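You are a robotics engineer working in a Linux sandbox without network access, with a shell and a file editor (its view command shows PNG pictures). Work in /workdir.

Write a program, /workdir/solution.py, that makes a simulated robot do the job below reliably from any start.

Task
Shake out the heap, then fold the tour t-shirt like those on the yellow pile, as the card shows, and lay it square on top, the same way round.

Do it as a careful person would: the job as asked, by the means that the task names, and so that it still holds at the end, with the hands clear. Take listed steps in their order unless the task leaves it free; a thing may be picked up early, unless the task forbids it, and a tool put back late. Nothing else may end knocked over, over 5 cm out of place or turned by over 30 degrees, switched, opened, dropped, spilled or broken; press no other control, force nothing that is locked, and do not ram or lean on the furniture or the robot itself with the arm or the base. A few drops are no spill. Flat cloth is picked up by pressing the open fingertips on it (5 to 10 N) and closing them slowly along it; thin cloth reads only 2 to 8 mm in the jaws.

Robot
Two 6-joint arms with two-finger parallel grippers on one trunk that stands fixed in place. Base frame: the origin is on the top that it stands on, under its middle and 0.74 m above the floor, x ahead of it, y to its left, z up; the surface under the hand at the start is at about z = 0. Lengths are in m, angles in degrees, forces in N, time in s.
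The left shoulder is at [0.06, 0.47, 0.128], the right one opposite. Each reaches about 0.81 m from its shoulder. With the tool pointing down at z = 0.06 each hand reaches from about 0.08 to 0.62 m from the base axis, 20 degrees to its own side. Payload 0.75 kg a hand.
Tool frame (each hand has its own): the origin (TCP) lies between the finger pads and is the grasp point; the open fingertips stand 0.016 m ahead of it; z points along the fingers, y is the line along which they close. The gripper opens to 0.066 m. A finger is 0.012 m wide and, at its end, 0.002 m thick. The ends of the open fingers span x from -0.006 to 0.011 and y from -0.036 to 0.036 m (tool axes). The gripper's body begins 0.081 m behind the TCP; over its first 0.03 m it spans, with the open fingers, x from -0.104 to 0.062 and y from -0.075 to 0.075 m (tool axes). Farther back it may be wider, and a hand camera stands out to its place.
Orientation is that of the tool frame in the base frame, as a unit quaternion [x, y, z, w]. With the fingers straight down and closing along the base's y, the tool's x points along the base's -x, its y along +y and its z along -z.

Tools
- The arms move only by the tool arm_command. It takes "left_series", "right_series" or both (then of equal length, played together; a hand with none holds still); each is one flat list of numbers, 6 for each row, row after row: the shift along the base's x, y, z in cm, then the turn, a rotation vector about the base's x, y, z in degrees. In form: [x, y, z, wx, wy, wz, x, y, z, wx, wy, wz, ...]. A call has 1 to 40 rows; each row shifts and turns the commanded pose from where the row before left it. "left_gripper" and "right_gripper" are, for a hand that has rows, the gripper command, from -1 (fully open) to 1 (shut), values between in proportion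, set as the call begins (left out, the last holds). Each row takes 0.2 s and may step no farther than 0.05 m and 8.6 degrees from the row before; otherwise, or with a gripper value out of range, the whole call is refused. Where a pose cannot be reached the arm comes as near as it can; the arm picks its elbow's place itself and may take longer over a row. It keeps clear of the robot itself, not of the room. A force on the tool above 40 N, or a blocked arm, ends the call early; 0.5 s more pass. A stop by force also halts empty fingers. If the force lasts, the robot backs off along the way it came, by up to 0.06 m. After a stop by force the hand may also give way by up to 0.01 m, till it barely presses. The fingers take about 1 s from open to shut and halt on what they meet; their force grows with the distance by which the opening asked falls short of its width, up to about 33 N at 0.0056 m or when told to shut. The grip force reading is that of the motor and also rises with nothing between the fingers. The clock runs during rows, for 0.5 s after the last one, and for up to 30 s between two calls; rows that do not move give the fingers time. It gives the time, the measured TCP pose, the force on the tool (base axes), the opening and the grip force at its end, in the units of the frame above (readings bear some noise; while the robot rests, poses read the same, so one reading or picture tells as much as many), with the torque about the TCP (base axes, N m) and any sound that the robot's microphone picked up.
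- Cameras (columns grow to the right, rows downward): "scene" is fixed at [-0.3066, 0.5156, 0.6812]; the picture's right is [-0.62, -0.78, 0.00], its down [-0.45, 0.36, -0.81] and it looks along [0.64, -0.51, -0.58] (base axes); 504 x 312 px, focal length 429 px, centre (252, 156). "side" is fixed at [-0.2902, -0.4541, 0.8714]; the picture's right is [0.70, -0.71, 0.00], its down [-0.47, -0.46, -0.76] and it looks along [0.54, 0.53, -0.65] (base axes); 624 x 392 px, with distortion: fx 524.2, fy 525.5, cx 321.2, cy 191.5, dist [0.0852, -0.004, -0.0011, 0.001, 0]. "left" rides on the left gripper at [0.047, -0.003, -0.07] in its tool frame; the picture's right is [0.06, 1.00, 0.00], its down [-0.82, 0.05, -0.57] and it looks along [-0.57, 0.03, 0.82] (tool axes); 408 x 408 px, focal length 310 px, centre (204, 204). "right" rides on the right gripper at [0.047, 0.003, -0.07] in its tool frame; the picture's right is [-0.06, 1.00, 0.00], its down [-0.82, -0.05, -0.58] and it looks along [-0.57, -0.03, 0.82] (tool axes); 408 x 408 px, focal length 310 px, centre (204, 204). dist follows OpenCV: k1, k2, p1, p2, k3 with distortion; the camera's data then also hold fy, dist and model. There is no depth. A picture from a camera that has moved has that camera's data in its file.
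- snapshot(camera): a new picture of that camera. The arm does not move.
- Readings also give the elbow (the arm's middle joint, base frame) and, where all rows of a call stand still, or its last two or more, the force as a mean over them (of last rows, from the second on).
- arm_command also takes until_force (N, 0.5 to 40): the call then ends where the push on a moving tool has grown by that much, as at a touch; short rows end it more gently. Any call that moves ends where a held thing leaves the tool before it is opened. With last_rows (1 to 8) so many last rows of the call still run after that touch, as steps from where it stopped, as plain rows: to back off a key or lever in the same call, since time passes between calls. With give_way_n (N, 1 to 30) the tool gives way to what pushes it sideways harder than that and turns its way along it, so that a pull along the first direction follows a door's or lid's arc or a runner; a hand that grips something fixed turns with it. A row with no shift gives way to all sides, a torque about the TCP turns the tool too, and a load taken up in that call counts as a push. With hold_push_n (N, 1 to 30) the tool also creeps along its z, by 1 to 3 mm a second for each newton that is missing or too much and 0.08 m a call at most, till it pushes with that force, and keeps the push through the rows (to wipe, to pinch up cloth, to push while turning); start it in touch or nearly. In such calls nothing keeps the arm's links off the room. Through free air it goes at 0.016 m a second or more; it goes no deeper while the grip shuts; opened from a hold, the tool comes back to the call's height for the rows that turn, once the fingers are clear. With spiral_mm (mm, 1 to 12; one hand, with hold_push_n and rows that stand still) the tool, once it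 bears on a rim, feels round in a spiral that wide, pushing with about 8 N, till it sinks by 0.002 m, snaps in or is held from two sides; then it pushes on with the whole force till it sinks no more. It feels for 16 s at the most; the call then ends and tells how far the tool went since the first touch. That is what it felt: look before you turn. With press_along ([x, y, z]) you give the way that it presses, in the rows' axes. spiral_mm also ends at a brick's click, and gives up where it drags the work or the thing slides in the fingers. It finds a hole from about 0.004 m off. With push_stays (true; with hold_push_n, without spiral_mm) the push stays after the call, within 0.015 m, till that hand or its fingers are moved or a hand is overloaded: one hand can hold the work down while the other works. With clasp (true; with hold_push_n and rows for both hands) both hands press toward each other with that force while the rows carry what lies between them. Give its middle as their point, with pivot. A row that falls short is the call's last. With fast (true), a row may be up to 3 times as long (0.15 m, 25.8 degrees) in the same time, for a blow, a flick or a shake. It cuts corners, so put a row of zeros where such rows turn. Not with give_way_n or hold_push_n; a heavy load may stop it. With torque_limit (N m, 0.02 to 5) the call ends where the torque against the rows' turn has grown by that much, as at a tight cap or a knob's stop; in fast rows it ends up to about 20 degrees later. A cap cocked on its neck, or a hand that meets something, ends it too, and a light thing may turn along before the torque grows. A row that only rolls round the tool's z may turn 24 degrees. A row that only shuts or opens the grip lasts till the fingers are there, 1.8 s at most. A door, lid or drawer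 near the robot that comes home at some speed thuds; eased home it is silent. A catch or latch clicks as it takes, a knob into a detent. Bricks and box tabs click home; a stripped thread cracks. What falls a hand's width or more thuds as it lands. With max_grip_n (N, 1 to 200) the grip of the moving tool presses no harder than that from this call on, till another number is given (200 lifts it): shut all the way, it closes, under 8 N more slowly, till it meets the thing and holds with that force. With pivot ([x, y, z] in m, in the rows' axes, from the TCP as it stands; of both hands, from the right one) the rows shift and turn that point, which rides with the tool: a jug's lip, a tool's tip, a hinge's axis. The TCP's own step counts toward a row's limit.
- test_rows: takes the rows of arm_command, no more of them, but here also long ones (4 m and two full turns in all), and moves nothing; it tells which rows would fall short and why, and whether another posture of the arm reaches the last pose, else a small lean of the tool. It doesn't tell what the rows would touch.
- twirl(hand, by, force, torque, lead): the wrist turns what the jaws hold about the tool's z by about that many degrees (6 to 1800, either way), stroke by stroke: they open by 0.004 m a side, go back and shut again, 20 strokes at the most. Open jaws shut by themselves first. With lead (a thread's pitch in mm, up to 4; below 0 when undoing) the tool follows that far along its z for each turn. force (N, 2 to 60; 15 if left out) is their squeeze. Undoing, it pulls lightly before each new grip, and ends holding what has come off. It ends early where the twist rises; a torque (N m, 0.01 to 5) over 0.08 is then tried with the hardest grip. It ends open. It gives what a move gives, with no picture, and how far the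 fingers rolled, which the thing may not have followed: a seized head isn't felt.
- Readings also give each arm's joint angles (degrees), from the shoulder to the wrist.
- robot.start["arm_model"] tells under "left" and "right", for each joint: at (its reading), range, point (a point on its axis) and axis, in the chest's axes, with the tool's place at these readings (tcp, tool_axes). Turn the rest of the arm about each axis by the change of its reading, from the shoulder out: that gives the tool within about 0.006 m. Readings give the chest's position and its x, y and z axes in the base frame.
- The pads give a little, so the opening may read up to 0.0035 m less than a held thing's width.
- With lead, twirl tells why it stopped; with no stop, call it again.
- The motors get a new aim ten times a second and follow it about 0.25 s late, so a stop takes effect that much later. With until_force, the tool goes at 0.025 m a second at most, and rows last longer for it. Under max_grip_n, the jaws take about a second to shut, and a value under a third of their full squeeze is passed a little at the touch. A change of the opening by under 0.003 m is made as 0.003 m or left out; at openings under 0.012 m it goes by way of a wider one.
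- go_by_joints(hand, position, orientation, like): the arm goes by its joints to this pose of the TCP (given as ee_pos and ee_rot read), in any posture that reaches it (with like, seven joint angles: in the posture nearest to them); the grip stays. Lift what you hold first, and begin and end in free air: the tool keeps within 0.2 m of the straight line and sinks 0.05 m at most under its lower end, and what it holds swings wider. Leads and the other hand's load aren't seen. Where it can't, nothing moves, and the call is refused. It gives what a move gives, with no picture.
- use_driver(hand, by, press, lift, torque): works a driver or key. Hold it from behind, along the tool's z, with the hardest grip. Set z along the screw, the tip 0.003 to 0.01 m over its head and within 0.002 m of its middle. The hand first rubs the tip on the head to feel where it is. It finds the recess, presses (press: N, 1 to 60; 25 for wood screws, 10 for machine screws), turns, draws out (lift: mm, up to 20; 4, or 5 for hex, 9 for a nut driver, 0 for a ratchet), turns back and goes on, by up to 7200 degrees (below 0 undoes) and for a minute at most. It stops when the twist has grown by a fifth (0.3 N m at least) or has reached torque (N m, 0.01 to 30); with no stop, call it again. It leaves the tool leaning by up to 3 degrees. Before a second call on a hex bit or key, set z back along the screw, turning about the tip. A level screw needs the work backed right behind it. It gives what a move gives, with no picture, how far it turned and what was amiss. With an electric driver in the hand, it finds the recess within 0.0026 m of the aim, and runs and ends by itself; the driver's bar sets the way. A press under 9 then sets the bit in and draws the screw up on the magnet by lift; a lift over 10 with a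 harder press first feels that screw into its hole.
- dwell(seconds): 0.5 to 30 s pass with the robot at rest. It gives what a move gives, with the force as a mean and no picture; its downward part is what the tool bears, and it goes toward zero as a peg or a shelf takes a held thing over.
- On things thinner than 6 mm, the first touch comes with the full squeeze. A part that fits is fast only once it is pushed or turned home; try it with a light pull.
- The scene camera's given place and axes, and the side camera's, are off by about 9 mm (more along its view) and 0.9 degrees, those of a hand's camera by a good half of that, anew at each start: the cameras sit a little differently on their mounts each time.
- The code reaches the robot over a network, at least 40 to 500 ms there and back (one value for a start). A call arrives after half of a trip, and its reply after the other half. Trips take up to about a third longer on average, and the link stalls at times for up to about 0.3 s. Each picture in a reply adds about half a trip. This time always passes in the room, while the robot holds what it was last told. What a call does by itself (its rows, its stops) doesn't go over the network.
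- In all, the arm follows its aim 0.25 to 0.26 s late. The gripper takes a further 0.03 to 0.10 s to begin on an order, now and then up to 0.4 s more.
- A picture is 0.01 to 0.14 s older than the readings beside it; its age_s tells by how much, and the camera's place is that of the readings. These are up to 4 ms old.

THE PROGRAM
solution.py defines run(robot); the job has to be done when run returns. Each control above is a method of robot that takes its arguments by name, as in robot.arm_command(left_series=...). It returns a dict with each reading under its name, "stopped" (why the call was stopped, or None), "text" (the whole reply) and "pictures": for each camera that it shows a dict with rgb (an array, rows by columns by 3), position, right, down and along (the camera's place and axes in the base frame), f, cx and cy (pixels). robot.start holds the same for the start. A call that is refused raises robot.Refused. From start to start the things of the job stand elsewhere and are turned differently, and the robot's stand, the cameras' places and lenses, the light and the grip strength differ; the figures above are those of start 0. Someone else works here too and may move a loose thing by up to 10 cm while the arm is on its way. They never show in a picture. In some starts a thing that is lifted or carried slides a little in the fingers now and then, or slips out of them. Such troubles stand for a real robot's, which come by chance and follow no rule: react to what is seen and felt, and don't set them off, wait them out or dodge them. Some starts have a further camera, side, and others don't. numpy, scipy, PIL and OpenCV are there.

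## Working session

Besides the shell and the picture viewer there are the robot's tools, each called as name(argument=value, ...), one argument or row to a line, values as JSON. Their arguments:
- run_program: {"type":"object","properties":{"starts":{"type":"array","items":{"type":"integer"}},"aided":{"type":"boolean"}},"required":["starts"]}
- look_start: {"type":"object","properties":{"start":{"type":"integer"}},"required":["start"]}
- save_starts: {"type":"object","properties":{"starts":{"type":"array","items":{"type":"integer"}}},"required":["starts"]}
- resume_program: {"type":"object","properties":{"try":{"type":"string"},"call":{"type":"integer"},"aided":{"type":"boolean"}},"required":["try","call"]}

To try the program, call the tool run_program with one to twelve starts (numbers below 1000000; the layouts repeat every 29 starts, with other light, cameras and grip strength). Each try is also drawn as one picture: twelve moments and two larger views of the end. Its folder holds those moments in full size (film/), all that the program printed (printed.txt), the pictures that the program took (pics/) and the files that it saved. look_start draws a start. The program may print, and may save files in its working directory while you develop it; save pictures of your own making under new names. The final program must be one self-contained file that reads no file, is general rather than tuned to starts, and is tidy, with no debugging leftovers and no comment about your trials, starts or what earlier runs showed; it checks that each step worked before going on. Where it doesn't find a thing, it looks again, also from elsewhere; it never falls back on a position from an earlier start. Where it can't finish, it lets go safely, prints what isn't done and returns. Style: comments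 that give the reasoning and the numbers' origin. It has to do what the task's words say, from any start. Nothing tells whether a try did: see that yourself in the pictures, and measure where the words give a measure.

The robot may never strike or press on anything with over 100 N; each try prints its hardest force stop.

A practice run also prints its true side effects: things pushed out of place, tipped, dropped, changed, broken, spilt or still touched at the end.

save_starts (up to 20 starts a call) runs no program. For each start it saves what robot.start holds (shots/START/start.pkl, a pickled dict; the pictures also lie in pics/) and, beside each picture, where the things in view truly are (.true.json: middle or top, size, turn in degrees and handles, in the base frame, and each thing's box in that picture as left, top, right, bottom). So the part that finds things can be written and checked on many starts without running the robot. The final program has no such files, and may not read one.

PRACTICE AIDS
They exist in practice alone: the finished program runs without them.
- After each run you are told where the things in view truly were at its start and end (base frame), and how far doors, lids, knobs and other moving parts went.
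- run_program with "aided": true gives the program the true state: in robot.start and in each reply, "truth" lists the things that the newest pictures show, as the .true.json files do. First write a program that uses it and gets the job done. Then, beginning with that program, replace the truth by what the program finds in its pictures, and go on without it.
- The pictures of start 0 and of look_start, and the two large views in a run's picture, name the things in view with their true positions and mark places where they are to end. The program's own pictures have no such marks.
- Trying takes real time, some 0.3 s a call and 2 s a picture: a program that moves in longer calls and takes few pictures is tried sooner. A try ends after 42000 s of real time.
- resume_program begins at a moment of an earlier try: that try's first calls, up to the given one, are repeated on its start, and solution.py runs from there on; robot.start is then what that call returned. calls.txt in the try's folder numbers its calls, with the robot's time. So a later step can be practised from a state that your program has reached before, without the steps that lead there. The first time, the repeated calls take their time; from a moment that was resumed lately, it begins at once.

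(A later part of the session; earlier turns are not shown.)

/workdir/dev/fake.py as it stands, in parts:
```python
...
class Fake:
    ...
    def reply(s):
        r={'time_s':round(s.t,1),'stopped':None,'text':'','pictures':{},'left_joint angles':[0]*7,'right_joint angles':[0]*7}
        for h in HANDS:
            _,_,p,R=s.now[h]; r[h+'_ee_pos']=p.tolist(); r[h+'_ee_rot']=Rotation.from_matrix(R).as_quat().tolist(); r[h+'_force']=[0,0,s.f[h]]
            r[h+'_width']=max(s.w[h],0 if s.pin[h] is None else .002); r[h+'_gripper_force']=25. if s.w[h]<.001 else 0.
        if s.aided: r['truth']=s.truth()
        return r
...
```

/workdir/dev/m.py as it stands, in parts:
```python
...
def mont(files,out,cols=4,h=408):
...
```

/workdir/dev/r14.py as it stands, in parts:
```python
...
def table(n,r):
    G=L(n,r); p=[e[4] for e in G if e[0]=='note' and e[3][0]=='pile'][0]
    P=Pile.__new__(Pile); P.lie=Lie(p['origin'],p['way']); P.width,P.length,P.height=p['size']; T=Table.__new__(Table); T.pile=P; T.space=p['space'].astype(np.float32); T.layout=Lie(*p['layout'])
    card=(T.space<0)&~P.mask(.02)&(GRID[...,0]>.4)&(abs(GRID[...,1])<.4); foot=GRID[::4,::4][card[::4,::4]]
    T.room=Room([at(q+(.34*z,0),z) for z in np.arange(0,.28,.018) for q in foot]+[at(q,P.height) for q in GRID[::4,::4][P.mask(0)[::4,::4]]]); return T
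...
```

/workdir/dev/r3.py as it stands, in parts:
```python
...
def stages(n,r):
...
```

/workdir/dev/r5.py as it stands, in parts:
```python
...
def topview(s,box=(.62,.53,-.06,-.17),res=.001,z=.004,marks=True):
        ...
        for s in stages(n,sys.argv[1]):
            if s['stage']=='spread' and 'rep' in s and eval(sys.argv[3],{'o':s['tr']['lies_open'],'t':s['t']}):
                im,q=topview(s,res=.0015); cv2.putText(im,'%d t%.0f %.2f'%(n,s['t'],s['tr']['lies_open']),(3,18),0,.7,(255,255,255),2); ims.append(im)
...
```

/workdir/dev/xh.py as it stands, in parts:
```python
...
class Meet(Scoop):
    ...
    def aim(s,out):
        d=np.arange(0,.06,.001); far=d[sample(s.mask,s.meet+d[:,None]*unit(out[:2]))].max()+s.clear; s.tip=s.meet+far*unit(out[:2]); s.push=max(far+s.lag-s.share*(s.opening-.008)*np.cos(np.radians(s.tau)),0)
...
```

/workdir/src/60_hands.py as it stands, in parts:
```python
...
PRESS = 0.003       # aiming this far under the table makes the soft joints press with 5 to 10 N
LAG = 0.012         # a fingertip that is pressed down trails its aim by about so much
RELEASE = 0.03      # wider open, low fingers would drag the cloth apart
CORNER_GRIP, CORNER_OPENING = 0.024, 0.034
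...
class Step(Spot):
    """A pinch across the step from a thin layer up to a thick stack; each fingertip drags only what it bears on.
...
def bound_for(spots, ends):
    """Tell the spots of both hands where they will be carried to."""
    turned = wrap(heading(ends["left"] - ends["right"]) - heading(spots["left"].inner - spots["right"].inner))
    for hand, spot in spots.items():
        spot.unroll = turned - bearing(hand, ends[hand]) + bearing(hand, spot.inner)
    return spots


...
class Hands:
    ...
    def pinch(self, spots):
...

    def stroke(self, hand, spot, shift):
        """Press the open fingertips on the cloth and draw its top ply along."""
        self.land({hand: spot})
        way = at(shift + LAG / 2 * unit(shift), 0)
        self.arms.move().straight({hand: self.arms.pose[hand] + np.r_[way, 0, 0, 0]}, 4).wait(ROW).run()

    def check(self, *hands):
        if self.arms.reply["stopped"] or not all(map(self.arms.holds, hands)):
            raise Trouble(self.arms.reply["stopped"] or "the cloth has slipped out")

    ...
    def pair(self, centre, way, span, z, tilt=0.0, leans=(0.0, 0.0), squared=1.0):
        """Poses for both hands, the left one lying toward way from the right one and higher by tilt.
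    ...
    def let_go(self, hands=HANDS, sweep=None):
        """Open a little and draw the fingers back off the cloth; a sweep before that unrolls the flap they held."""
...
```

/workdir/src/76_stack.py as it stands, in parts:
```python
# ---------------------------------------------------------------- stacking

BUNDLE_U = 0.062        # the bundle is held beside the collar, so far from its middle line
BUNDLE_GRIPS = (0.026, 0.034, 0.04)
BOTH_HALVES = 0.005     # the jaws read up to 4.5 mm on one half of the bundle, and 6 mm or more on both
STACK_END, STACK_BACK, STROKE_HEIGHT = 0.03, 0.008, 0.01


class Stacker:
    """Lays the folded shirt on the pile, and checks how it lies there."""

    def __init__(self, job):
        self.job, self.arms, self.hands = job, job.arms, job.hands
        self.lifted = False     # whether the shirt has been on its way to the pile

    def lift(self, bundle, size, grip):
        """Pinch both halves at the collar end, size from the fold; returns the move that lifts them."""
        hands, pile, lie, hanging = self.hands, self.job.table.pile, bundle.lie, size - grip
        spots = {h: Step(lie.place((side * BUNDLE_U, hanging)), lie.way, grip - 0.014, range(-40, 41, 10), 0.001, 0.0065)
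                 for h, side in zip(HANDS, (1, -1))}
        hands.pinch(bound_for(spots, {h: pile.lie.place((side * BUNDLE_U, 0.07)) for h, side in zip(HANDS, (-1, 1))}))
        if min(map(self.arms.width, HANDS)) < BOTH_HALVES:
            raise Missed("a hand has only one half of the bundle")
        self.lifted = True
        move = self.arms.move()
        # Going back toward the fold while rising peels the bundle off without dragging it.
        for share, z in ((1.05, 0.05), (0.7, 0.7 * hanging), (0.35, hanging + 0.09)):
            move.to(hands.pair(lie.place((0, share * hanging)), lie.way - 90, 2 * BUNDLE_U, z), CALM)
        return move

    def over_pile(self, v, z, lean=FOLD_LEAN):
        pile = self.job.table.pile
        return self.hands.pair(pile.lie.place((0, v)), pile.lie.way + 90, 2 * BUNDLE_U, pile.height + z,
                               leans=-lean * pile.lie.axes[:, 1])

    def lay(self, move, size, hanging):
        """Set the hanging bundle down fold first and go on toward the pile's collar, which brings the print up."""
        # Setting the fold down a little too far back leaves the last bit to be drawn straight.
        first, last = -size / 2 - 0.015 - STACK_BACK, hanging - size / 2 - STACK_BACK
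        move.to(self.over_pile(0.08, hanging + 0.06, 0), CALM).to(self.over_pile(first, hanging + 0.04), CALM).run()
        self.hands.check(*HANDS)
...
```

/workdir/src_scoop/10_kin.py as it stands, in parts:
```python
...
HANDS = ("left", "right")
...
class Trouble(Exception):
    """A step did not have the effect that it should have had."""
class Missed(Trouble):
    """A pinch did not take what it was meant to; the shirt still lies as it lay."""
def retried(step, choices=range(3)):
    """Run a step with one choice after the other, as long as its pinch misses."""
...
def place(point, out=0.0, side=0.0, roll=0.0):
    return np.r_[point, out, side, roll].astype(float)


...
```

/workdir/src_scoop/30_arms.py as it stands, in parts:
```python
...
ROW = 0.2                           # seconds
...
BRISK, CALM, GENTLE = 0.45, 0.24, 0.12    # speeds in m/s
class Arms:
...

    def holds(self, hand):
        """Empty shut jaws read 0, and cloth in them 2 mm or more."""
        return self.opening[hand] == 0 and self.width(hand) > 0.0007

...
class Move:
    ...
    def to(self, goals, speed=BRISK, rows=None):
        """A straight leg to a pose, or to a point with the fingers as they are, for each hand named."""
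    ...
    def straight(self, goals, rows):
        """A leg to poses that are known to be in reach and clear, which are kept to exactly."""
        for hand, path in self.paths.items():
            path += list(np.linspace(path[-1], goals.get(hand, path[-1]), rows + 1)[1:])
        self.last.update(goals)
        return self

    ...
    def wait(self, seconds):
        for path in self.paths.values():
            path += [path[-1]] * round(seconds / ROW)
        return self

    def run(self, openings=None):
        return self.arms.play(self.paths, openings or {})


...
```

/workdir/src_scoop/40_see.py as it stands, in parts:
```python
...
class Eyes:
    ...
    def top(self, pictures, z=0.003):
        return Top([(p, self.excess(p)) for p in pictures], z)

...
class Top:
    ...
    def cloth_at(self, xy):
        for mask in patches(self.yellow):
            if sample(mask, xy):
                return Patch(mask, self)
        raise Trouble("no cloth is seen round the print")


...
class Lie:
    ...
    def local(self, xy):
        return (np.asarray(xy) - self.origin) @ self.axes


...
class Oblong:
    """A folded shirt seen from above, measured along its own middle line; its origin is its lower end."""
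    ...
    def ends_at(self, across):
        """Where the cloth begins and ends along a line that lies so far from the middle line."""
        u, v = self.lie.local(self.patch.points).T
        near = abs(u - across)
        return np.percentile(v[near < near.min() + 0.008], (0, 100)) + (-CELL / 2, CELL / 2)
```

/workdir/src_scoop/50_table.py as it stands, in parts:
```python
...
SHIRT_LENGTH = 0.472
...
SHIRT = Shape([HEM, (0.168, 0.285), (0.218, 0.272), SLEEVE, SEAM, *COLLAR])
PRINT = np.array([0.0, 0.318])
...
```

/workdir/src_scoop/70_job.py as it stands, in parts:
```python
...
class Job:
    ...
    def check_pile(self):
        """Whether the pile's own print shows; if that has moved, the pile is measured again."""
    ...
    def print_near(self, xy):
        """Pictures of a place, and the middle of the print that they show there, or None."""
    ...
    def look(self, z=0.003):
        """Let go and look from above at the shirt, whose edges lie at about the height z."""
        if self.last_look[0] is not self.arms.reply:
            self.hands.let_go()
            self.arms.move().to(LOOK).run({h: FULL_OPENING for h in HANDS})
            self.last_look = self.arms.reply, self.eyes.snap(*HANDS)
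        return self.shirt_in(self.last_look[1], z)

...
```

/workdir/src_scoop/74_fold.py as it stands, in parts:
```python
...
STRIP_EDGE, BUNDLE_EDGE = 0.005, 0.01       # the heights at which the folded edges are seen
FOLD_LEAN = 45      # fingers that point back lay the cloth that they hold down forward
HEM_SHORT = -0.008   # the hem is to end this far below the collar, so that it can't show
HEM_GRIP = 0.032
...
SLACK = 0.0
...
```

```bash
cd /workdir; python3 - <<'EOF'
p='src/60_hands.py'; s=open(p).read()
s=s[:s.index('    def stroke(self')]+s[s.index('    def check(self, *hands):'):]
s=s.replace("LAG = 0.012         # a fingertip that is pressed down trails its aim by about so much\n","")
open(p,'w').write(s)
p='src/30_arms.py'; s=open(p).read()
s=s.replace('''    def holds(self, hand):''','''    def sag(self, hand):
        """How far a hand hangs under its aim: up to 2.5 cm when its arm is stretched out."""
        return self.aim[hand][0][2] - self.reply[hand + "_ee_pos"][2]

    def holds(self, hand):''')
open(p,'w').write(s)
open('src/76_stack.py','w').write('''# ---------------------------------------------------------------- stacking

BUNDLE_U = 0.062        # the bundle is held beside the collar, so far from its middle line
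HEM_DEPTHS = (0.033, 0.042, 0.026)      # how much of the hem the pinch takes, try by try
BOTH_HALVES = 0.005     # the jaws read up to 4.5 mm on one half of the bundle, and 6 mm or more on both
SHRINK = 0.021          # lifting evens out the two halves, which shortens the bundle by so much
STACK_END = 0.03


class Stacker:
    """Lays the folded shirt on the pile, and checks how it lies there."""

    def __init__(self, job):
        self.job, self.arms, self.hands = job, job.arms, job.hands
        self.lifted = False     # whether the shirt has been on its way to the pile

    def lift(self, lie, size, grip):
        """Pinch both halves at the collar end, size from the fold; returns the move that lifts them."""
        hands, pile, hanging = self.hands, self.job.table.pile, size - grip
        opening = np.clip(grip - 0.014, 0.04, 0.06)
        spots = {h: Step(lie.place((side * BUNDLE_U, hanging)), lie.way, opening, range(-40, 41, 10), 0.001, 0.0065)
                 for h, side in zip(HANDS, (1, -1))}
        hands.pinch(bound_for(spots, {h: pile.lie.place((side * BUNDLE_U, 0.07)) for h, side in zip(HANDS, (-1, 1))}))
        if min(map(self.arms.width, HANDS)) < BOTH_HALVES:
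            raise Missed("a hand has only one half of the bundle")
        self.lifted = True
        move = self.arms.move()
        # Going back toward the fold while rising peels the bundle off without dragging it.
        for share, z in ((1.05, 0.05), (0.7, 0.7 * hanging), (0.35, hanging + 0.09)):
            move.to(hands.pair(lie.place((0, share * hanging)), lie.way - 90, 2 * BUNDLE_U, z), CALM)
        return move

    def over_pile(self, v, z, lean=FOLD_LEAN, sags=(0.0, 0.0)):
        pile = self.job.table.pile
        return self.hands.pair(pile.lie.place((0, v)), pile.lie.way + 90, 2 * BUNDLE_U, pile.height + z + np.mean(sags),
                               sags[0] - sags[1], leans=-lean * pile.lie.axes[:, 1])

    def lay(self, move, size, hanging):
        """Set the hanging bundle down fold first and go on toward the pile's collar, which brings the print up."""
        # Setting the fold down a little too far back leaves the last bit to be drawn straight.
        first, last = -size / 2 - 0.013, hanging - size / 2
        move.to(self.over_pile(0.08, hanging + 0.06, 0), CALM).to(self.over_pile(first, hanging + 0.04), CALM).run()
        self.hands.check(*HANDS)
        self.hanging()
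        # From hands that are not level the bundle would hang askew.
        sags = [self.arms.sag(h) for h in HANDS]
        move = self.arms.move().to(self.over_pile(first, hanging + 0.04, sags=sags), rows=1).wait(2 * ROW)
        move.to(self.over_pile(first, hanging - 0.015, sags=sags), rows=2)
        for made in np.linspace(0, 1, 9)[1:]:
            z = STACK_END + (hanging - 0.015 - STACK_END) * (1 - made)**0.9
            move.to(self.over_pile(first + made * (last - first), z, sags=sags), rows=1)
        move.run()
        self.hands.check(*HANDS)
        self.hands.let_go()

    def hanging(self):
        pass

    def carry(self, way, depth):
        """Take the bundle from the table to the pile."""
        bundle, pile = Oblong(self.job.look(BUNDLE_EDGE), way), self.job.table.pile
        size = np.mean([bundle.ends_at(side * BUNDLE_U)[1] for side in (1, -1)])
        if abs(size - SHRINK - pile.length) > 0.02 + SLACK or abs(bundle.widths.max() - pile.width) > 0.02 + SLACK:
            raise Trouble("the folded shirt is not of the pile's size")
        self.job.check_pile()
        # The hem's place follows from the bundle's length; the fold's rounding takes up 1 cm.
        grip = np.clip(2 * size - SHIRT_LENGTH + 0.01, 0.015, 0.06) + depth
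        self.lay(self.lift(bundle.lie, size, grip), size - SHRINK, size - grip)

    def misses(self):
        """How far the print is from that of the pile, how much higher, and how far each side stands out."""
        pile = self.job.table.pile
        pictures, label = self.job.print_near(pile.lie.origin)
        if label is None:
            raise Trouble("the print does not show on top")
        uv = pile.lie.local(self.job.eyes.top(pictures, (label[2] + pile.height) / 2).cloth_at(label).points)
        offset = pile.lie.local(label[:2]) - (0, pile.length / 2 - SHIRT_LENGTH + PRINT[1])
        return offset, label[2] - pile.height, np.r_[-uv.min(axis=0), uv.max(axis=0)] - np.tile((pile.width / 2, pile.length / 2), 2)

    def stack(self, way):
        retried(lambda depth: self.carry(way, depth), HEM_DEPTHS)
        offset, thickness, out = self.misses()
        if abs(offset).max() > 0.018 or out.max() > 0.018 or thickness > 0.04:
            raise Trouble("the shirt does not lie square on the pile")
''')
EOF
sed -i 's/^HEM_SHORT = -0.008 /HEM_SHORT = 0.02 /' src/74_fold.py; cd dev; python3 rl.py 011 2>&1 | cut -c1-900; cat r3.py | head -60
```

```text
== 0 wall 141 min sim 272: cal(1527,0.27) L[ 0.17] m0.23 24:P[l9.0] 197 44:P[l4.7] 509 56:P[r2.5] L[keep 0.57] m0.23 L[ 0.57] m0.35 sleeve 79:P[l2.2] 461 93:P[l2.5] 480 107:P[l3.4] 515 119:P[r2.5] L[keep 0.62] m0.45^ L[ 0.63] m0.46^ sleeve 142:P[l2.5] 487 154:P[r2.5] L[keep 0.63] m0.45 L[ 0.63] m0.47 tip 177:P[l2.2] 506 188:P[r2.2] L[keep 0.53] m0.35 L[ 0.53] m0.36 tip 212:P[l2.5] 496 223:P[r3.1] L[keep 0.31] m0.27 L[ 0.31] m0.23 tip 247:P[l3.4] 521 259:P[r2.2] END wall
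== 1 wall 141 min sim 289: cal(1608,0.27) L[ 0.17] m0.18 32:P[l5.2] 238 47:P[l2.2] 477 62:P[l3.0] 500 74:P[r2.6] L[keep 0.63] m0.47 99:P[l2.6] L[ 0.87] m1.00^ side 122:P[l2.6 r2.2] L[ 0.94] m1.17 m1.17 145:P[l4.1 r2.2] L[side- 0.69] m0.68 m0.68 161:P[l2.6 r1.9] L[side1 0.47] O472[179, 181, 192] 178:P[l3.3 r4.4] c[3, 9] L[hem 0.25] O237[186, 193, 189] pile1 209:P[l4.4 r5.6] L[stack 0.24] O233[186, 192, 190] pile1 230:P[l6.7 r5.9] L[end 0.26] T(the print does not show on top) pile0 back 271:P[l6.7] 414 289:P[l3.0] END wall
== 2 wall 142 min sim 315: cal(1732,0.24) L[ 0.17] m0.20 30:P[l7.0] 222 49:P[l2.5] 459 64:P[l2.7] 494 76:P[r3.0] L[keep 0.59] m0.47 L[ 0.59] m0.48 sleeve REACH 102:P[l2.5] 477 117:P[l3.0] 508 129:P[r2.2] L[keep 0.62] m0.45^ 153:P[l2.5] L[ 0.91] m0.90 side 177:P[l2.7 r2.2] L[ 0.91] m0.86 side 200:P[l4.3 r2.2] L[ 0.92] m1.12^ side 223:P[l2.5 r2.5] L[ 0.98] m1.23 m1.23 246:P[l2.5 r2.2] L[side- 0.74] m0.72 m0.72 261:P[l2.2 r2.2] L[side1 0.52] O481[182, 200, 218] 277:P[l4.7 r3.0] c[-23, -4] L[hem 0.27] O236[201, 212, 217] pile1 300:P[l3.7 r0.0] L[stack 0.27] O233[202, 212, 218] pile1 315:P[l4.3 r3.0] END wall
== 3 wall 142 min sim 309: cal(1749,0.29) L[ 0.17] m0.18 29:P[l9.2] 254 44:P[l3.1] 505 57:P[r2.5] L[keep 0.56] m0.50 77:P[l2.5] L[ 0.63] m0.47^ sleeve 101:P[l2.2] 500 114:P[r2.5] L[keep 0.62] m0.50 134:P[l2.3] L[ 0.95] m1.28^ side 158:P[l3.2 r2.2] L[ 0.90] m0.90 side 181:P[l2.9 r2.3] L[ 0.96] m1.03 side 205:P[l3.2 r2.2] L[ 0.96] m0.98 side 228:P[l1.6 r2.3] L[ 0.89] m0.83^ sleeve 251:P[l2.3] 485 266:P[l2.3] 488 279:P[r2.3] L[keep 0.55] m0.47 299:P[l2.2] END wall
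== 4 wall 141 min sim 286: cal(1665,0.34) L[ 0.17] m0.19 37:P[l9.2] 246 58:P[l2.6] 519 71:P[r3.3] L[keep 0.56] m0.43 L[ 0.56] m0.43 tip 100:P[l2.2] 532 113:P[r3.0] L[keep 0.61] m0.58^ 136:P[l1.9] L[ 0.90] m0.97 side 162:P[l2.2 r1.9] L[ 0.95] m1.14 m1.14 187:P[l2.2 r2.2] L[side- 0.74] m0.75 m0.75 205:P[l2.2 r2.6] L[side1 0.50] O471[176, 198, 212] 227:P[l3.7 r4.1] c[8, -4] L[hem 0.26] O231[198, 206, 210] pile1 260:P[l4.1 r4.8] L[stack 0.26] O230[198, 206, 214] pile1 286:P[l4.4 r4.4] END wall
== 6 wall 95 min sim 254: cal(1459,0.36) L[ 0.17] m0.17 29:P[l10.8] 251 44:P[l2.9] 451 59:P[l3.1] 435 75:P[l3.1] 500 88:P[r3.1] L[keep 0.67] m0.63 108:P[l1.9] L[ 0.85] m0.82^ side 131:P[l2.6 r3.6] L[ 0.88] m0.72^ side 155:P[l1.9 r2.4] L[ 0.91] m0.99 m0.99 184:P[l2.9 r2.2] L[side- 0.69] m0.58 m0.58 200:P[l2.9 r1.9] L[side1 0.45] O471[172, 166, 176] STOP(stopped in row 17 (left hand): the arm w) 214:P[l47.8 r47.8] L[hem 0.45] O470[173, 167, 177] T(the sides are not folded to the pile's w) pile1 L[ 0.45] m0.48 tip 231:P[l0.0] T(a pinch came up empty) L[ 0.45] m0.48 tip 240:P[l0.0] T(a pinch came up empty) L[ 0.45] m0.48 tip 250:P[l0.0] T(a pinch came up empty) L[ 0.45] m0.49 END tmax
== 8 wall 143 min sim 299: cal(1567,0.31) L[ 0.17] m0.22 26:P[l9.9] 221 42:P[l2.4] 515 54:P[r2.0] L[keep 0.58] m0.50 L[ 0.58] m0.53 sleeve REACH REACH 76:P[l0.0] T(a pinch came up empty) L[ 0.58] m0.52 tip 87:P[l2.7] 488 99:P[r2.7] L[keep 0.57] m0.42^ 118:P[l2.0] L[ 0.83] m0.60 side 146:P[l2.7 r1.7] L[ 0.95] m1.15 m1.15 STOP(stopped in row 4 (left hand): the force ) 169:P[l2.6 r2.4] L[side- 0.73] m0.75 m0.75 185:P[l3.1 r2.7] L[side1 0.49] O475[174, 188, 216] 205:P[l6.3 r3.6] c[-7, -5] L[hem 0.27] O232[195, 206, 215] pile1 229:P[l5.3 r3.1] L[stack 0.26] O228[196, 209, 215] pile1 249:P[l6.6 r3.7] L[stack 0.26]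 O226[197, 207, 214] pile1 272:P[l7.5 r7.0] L[end 0.26] off[4, -26] th37 out[0, 17, 16, 2] 299:P[l6.8 r4.6] END wall
== 11 wall 112 min sim 254: cal(1535,0.28) L[ 0.17] m0.19 26:P[l7.2] 266 40:P[l4.2] 511 53:P[r2.7] L[keep 0.65] m0.55 76:P[l2.7] L[ 0.85] m0.92^ side 98:P[l2.7 r1.5] L[ 0.87] m0.78 side 121:P[l2.7 r2.3] L[ 0.92] m0.95 m0.95 148:P[l2.3 r2.3] L[side- 0.70] m0.71 m0.71 163:P[l2.7 r2.3] L[side1 0.47] O484[166, 173, 204] 179:P[l2.3 r3.4] c[-18, -3] L[hem 0.25] O236[188, 194, 204] pile1 205:P[l1.9 r3.4] L[stack 0.25] O232[184, 194, 204] pile1 228:P[l6.1 r4.2] L[stack 0.25] O228[186, 198, 204] pile1 247:P[l4.6 r4.6] T(a hand has the shoulder without the hem) L[ 0.24] m0.35 END tmax
== 18 wall 131 min sim 271: cal(1618,0.27) L[ 0.17] m0.20 26:P[l6.1] 233 46:P[l3.2] 449 61:P[l1.7] 497 74:P[r3.1] L[keep 0.54] m0.46^ L[ 0.54] m0.53^ sleeve 99:P[l1.9] 491 112:P[r2.0] L[keep 0.63] m0.50 L[ 0.63] m0.48 tip 140:P[l5.3] 481 154:P[l3.2] 470 169:P[l2.4] 480 182:P[r1.9] L[keep 0.52] m0.37 L[ 0.52] m0.35 tip 206:P[l2.6] 463 226:P[l2.6] 451 241:P[l3.1] 494 254:P[r2.0] L[keep 0.55] m0.37^ L[ 0.54] m0.38^ END tmax
== 21 wall 141 min sim 280: cal(1370,0.30) L[ 0.17] m0.17 26:P[l9.1] 230 46:P[l4.2] 528 58:P[r2.3] L[keep 0.45] m0.41 L[ 0.45] m0.42 tip 81:P[l2.0] 504 93:P[r2.0] L[keep 0.55] m0.42^ 111:P[l2.0] L[ 0.85] m0.69 side 134:P[l2.6 r2.5] L[ 0.95] m0.98 m0.99 156:P[l2.5 r2.9] L[side- 0.73] m0.74 m0.74 170:P[l3.0 r2.5] L[side1 0.50] O476[177, 195, 209] 188:P[l3.8 r3.2] c[-11, -5] L[hem 0.26] O236[196, 204, 210] pile1 215:P[l3.4 r3.4] L[stack 0.26] O232[196, 202, 210] pile1 235:P[l5.5 r6.2] L[end 0.24] T(the print does not show on top) pile0 back 269:P[l6.2] 420 280:P[l30.0] END wall
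== 23 wall 142 min sim 288: cal(1651,0.35) L[ 0.17] m0.17 28:P[l9.5] 221 44:P[l3.8] 504 56:P[r2.3] L[keep 0.67] m0.63 L[ 0.67] m0.60 sleeve 87:P[l2.7] 531 100:P[r2.3] L[keep 0.60] m0.41^ 120:P[l2.5] L[ 0.94] m1.03 m1.04 143:P[l2.3 r2.1] L[side- 0.71] m0.70 m0.70 159:P[l2.5 r2.7] L[side1 0.49] O474[173, 188, 211] 176:P[l4.0 r3.8] c[0, -6] L[hem 0.25] O231[194, 200, 198] pile1 201:P[l3.4 r4.4] L[stack 0.25] O230[194, 203, 201] pile1 222:P[l4.4 r4.2] L[stack 0.25] O226[194, 203, 204] pile1 246:P[l5.3 r7.1] L[end 0.24] T(the print does not show on top) pile0 back 279:P[l6.9] END wall
== 28 wall 138 min sim 272: cal(1634,0.27) L[ 0.17] m0.20 25:P[l9.2] 225 39:P[l1.9] 551 51:P[r1.9] L[keep 0.54] m0.36 L[ 0.54] m0.37 tip 74:P[l2.7] 488 86:P[r2.2] L[keep 0.37] m0.30 L[ 0.37] m0.31 tip 110:P[l2.4] 511 122:P[r1.9] L[keep 0.58] m0.42 L[ 0.58] m0.41 tip 146:P[l2.4] 477 161:P[l3.5] 464 176:P[l3.5] 457 188:P[r2.4] L[keep 0.44] m0.49 L[ 0.44] m0.50 tip 210:P[l2.4] 452 228:P[l4.1] 466 243:P[l2.4] 451 255:P[r4.9] L[keep 0.43] m0.28 L[ 0.43] m0.30 END tmax
# r3.py round "[starts]" : fold stages with lies and spots
from rl import *
def tipsof(sp):
    if 'xy' in sp: d=toward(sp['closing'])*sp['opening']/2; return sp['xy']-d,sp['xy']+d
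    if 'tips' in sp: return sp['tips']
    return sp['inner'],sp['inner']+toward(sp['outward'])*sp['opening']
def stages(n,r):
    G=L(n,r); C=Calibration(['left','right','scene','side']); out=[]; P=[]; sp=None
    for k,t,w,a,rep in G:
        if k=='note' and a[0]=='cal': C.errors=rep['errors']; wood=rep['wood']
        if k=='arm_command': P=[]
        if k=='snapshot': P.append(C.correct(Picture(a['camera'],rep['pictures'][a['camera']])))
        if k=='note' and a[0]=='look': out.append(dict(stage=a[1],t=t,P=list(P),tr=rep.get('truth'),wood=wood))
        if k=='note' and a[0] in('spread','lie') and out: out[-1]['lie']=Lie(*rep['lie']); out[-1]['rep']=rep
        if k=='note' and a[0]=='spots' and out: out[-1].setdefault('spots',rep['spots']); sp=rep['spots']
        if k=='note' and a[0]=='pinch' and out and 'spots' in out[-1] and out[-1]['spots'] is sp and 'xy' not in list(sp.values())[0]:
            for h in sp:
                p=rep['pose'][h]; R=axes_of(h,p); c=p[:3]+R@[.002,0,TIP]; sp[h]['tips']=[(c+k*R[:,1]*sp[h]['opening']/2)[:2] for k in(-1,1)]
    return out
def draw(n,s,z=.005,k=1):
    T=Top([(p,yellowness(p.rgb)-s['wood'][p.name]) for p in s['P'] if p.name in HANDS],z); im=cv2.resize(T.rgb[...,::-1].clip(0,255).astype(np.uint8),None,fx=k,fy=k,interpolation=cv2.INTER_CUBIC); q=lambda p:tuple(((map_cell(p)+.5)*k-.5).round().astype(int).tolist())
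    if 'lie' in s: cv2.line(im,q(s['lie'].place((-.1,0))),q(s['lie'].place((.1,0))),(255,255,255)); cv2.line(im,q(s['lie'].origin),q(s['lie'].place((0,.472 if s['stage']!='hem' else -.23))),(255,255,255))
    for sp in s.get('spots',{}).values(): a,b=tipsof(sp); cv2.line(im,q(a),q(b),(0,200,0),2)
    if s['tr'] and 'own_corners' in s['tr']:
        for i,c in enumerate(s['tr']['own_corners']+[s['tr']['neck']]): cv2.circle(im,q(c),2,[(0,0,255),(255,0,255),(255,0,0),(255,255,0),(255,255,255)][i],-1)
    im=(im[70*k:400*k,90*k:470*k] if s['stage']!='end' else im[220*k:430*k,350*k:592*k]).copy(); cv2.putText(im,'%d %s t%.0f'%(n,s['stage'],s['t']),(3,14),0,.5,(255,255,255),1); return im
if __name__=='__main__':
    rows=[]
    for n in eval(sys.argv[2]):
        S=stages(n,sys.argv[1]); i=[j for j,s in enumerate(S) if s['stage']!='spread']
        if i: rows.append([draw(n,s,.045 if s['stage']=='end' else .005) for s in S[i[0]-1:][:6]])
    k=max(map(len,rows)); mont([i for r in rows for i in (r+[r[0]*0]*k)[:k]],'/workdir/view/a.jpg',k,min(330,int(2000/k*330/380)))
```

```bash
cd /workdir/dev; cat > r20.py <<'EOF'
# r20.py round "[starts]" : states after diagonal lays
from r5 import *
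ims=[]; r=sys.argv[1]
for n in eval(sys.argv[2]):
    S=stages(n,r)
    for i,s in enumerate(S):
        if s['stage']!='keep': continue
        kept='spots' in s; t=s if kept or i+1==len(S) else S[i+1]
        im,q=topview(t,(.56,.55,-.06,-.17),res=.0018)
        if 'lie' in t: cv2.polylines(im,[np.array([q(p) for p in t['lie'].place(SHIRT.corners)])],True,(255,255,255) if t['rep']['rec'] else (0,0,0),1)
        cv2.putText(im,'%d t%.0f %.2f %s'%(n,s['t'],s['tr']['lies_open'],'KEEP' if kept else ''),(3,18),0,.6,(255,255,255),2); ims.append(im)
print(len(ims)); mont(ims,'/workdir/view/a.jpg',5,344)
EOF
python3 r20.py 011 "[0,1,2,3,4,6]"; cp ../view/a.jpg ../view/b.jpg;  python3 r20.py 011 "[8,11,18,21,23,28]"
```

```text
14
16
```

View /workdir/view/b.jpg

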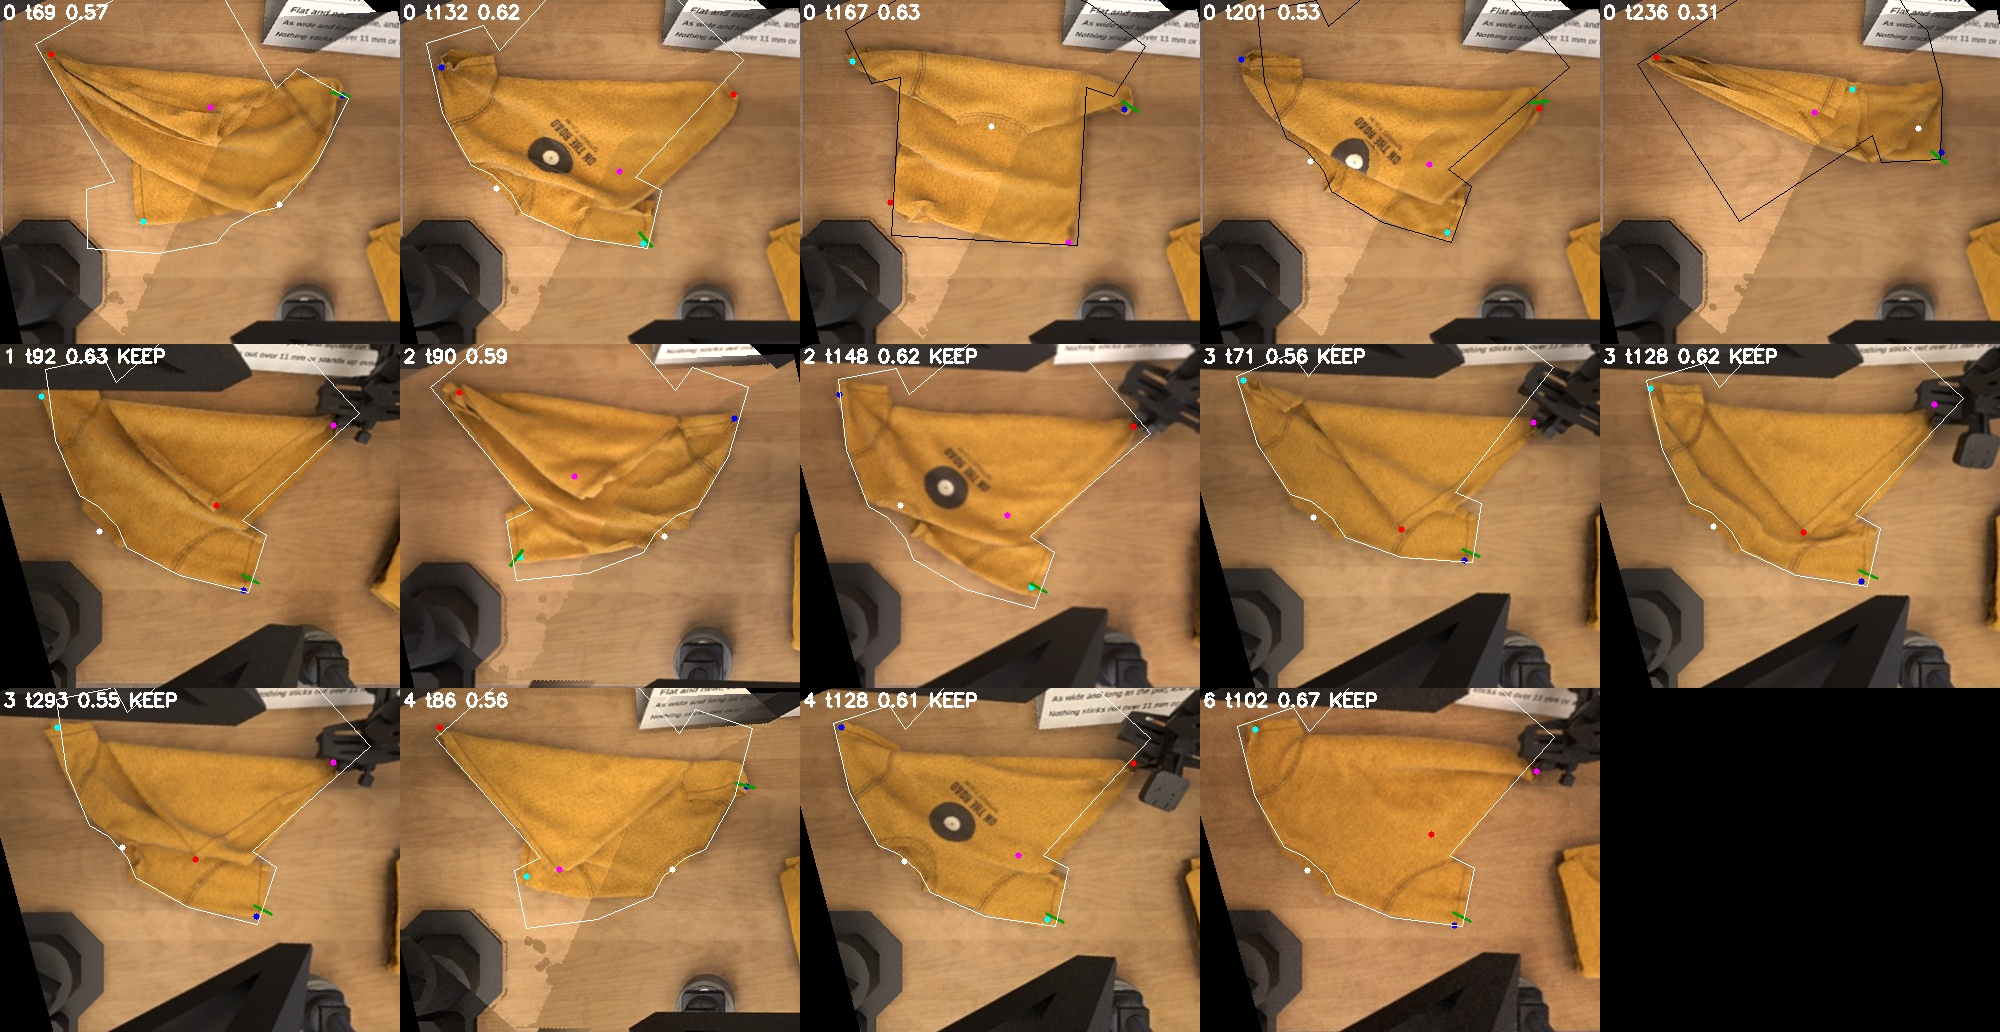

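View /workdir/view/a.jpg

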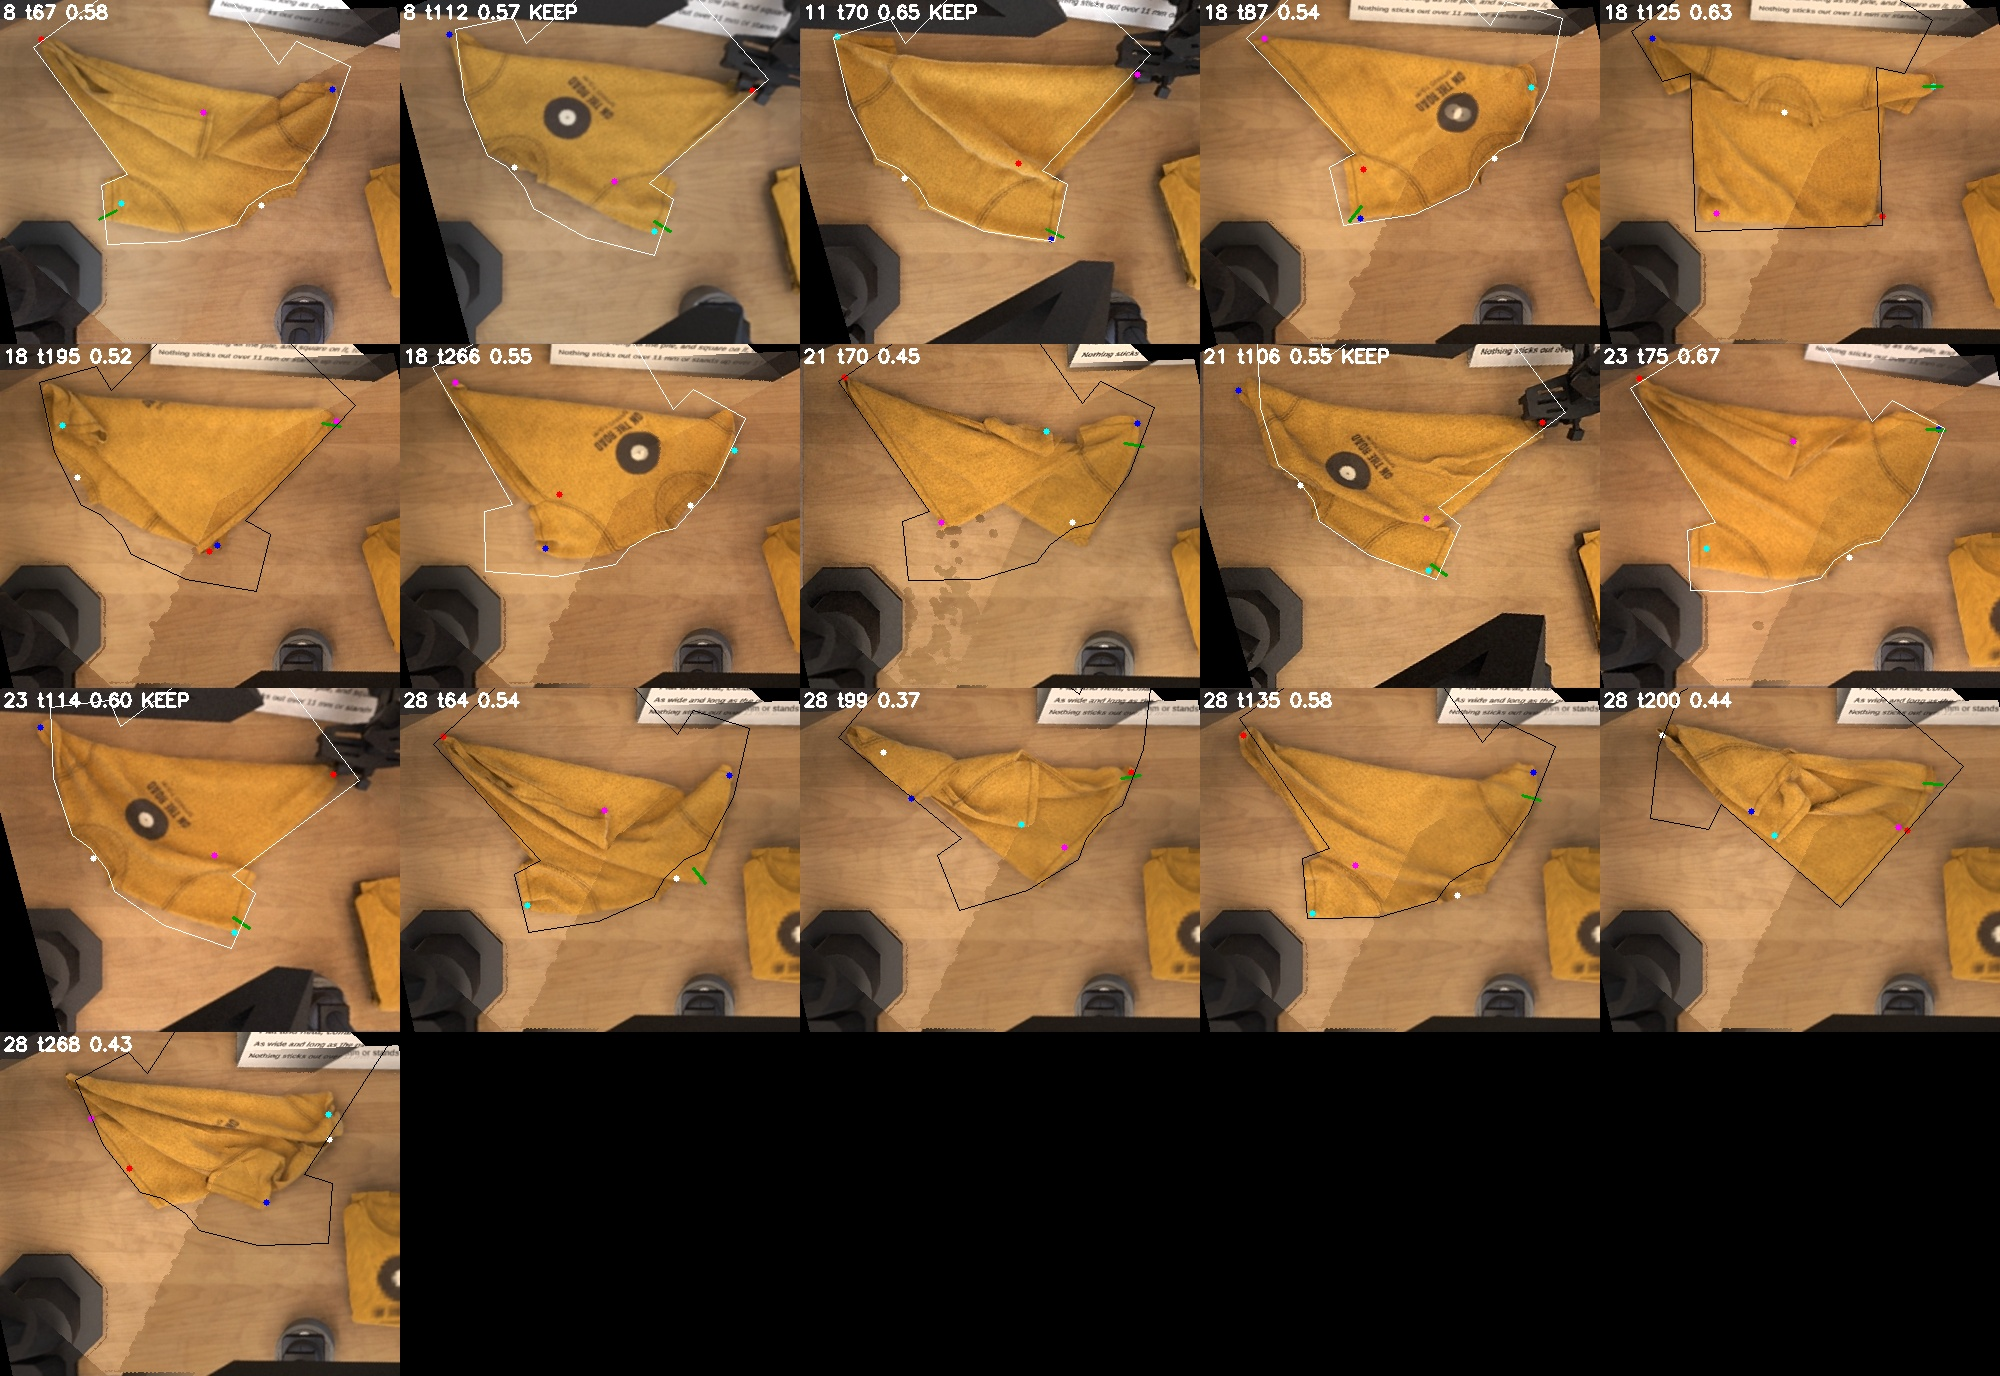

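```bash
cd /workdir/dev; cat > r21.py <<'EOF'
# r21.py round "[starts]" : states after side lays
from r5 import *
ims=[]; r=sys.argv[1]
for n in eval(sys.argv[2]):
    S=stages(n,r)
    for i,s in enumerate(S):
        if s['stage']!='spread' or 'lie' not in s or not i: continue
        p=S[i-1]
        if not('spots' in p and(p['stage']=='keep' or p['stage']=='spread' and len(p['spots'])==2)): continue
        im,q=topview(s,(.58,.55,-.06,-.15),res=.0016); R=s['rep']
        cv2.polylines(im,[np.array([q(p) for p in s['lie'].place(SHIRT.corners)])],True,(255,255,255) if R['rec'] else (0,0,0),1)
        cv2.putText(im,'%d t%.0f %.2f %s'%(n,s['t'],s['tr']['lies_open'],'FLAT' if R['flat'] else ''),(3,18),0,.7,(255,255,255),2); ims.append(im)
print(len(ims)); mont(ims,'/workdir/view/a.jpg',4,400)
EOF
python3 r21.py 011 "[1,2,3]"; cp ../view/a.jpg ../view/b.jpg;  python3 r21.py 011 "[4,6,8,11,21,23]"
```

```text
12
13
```

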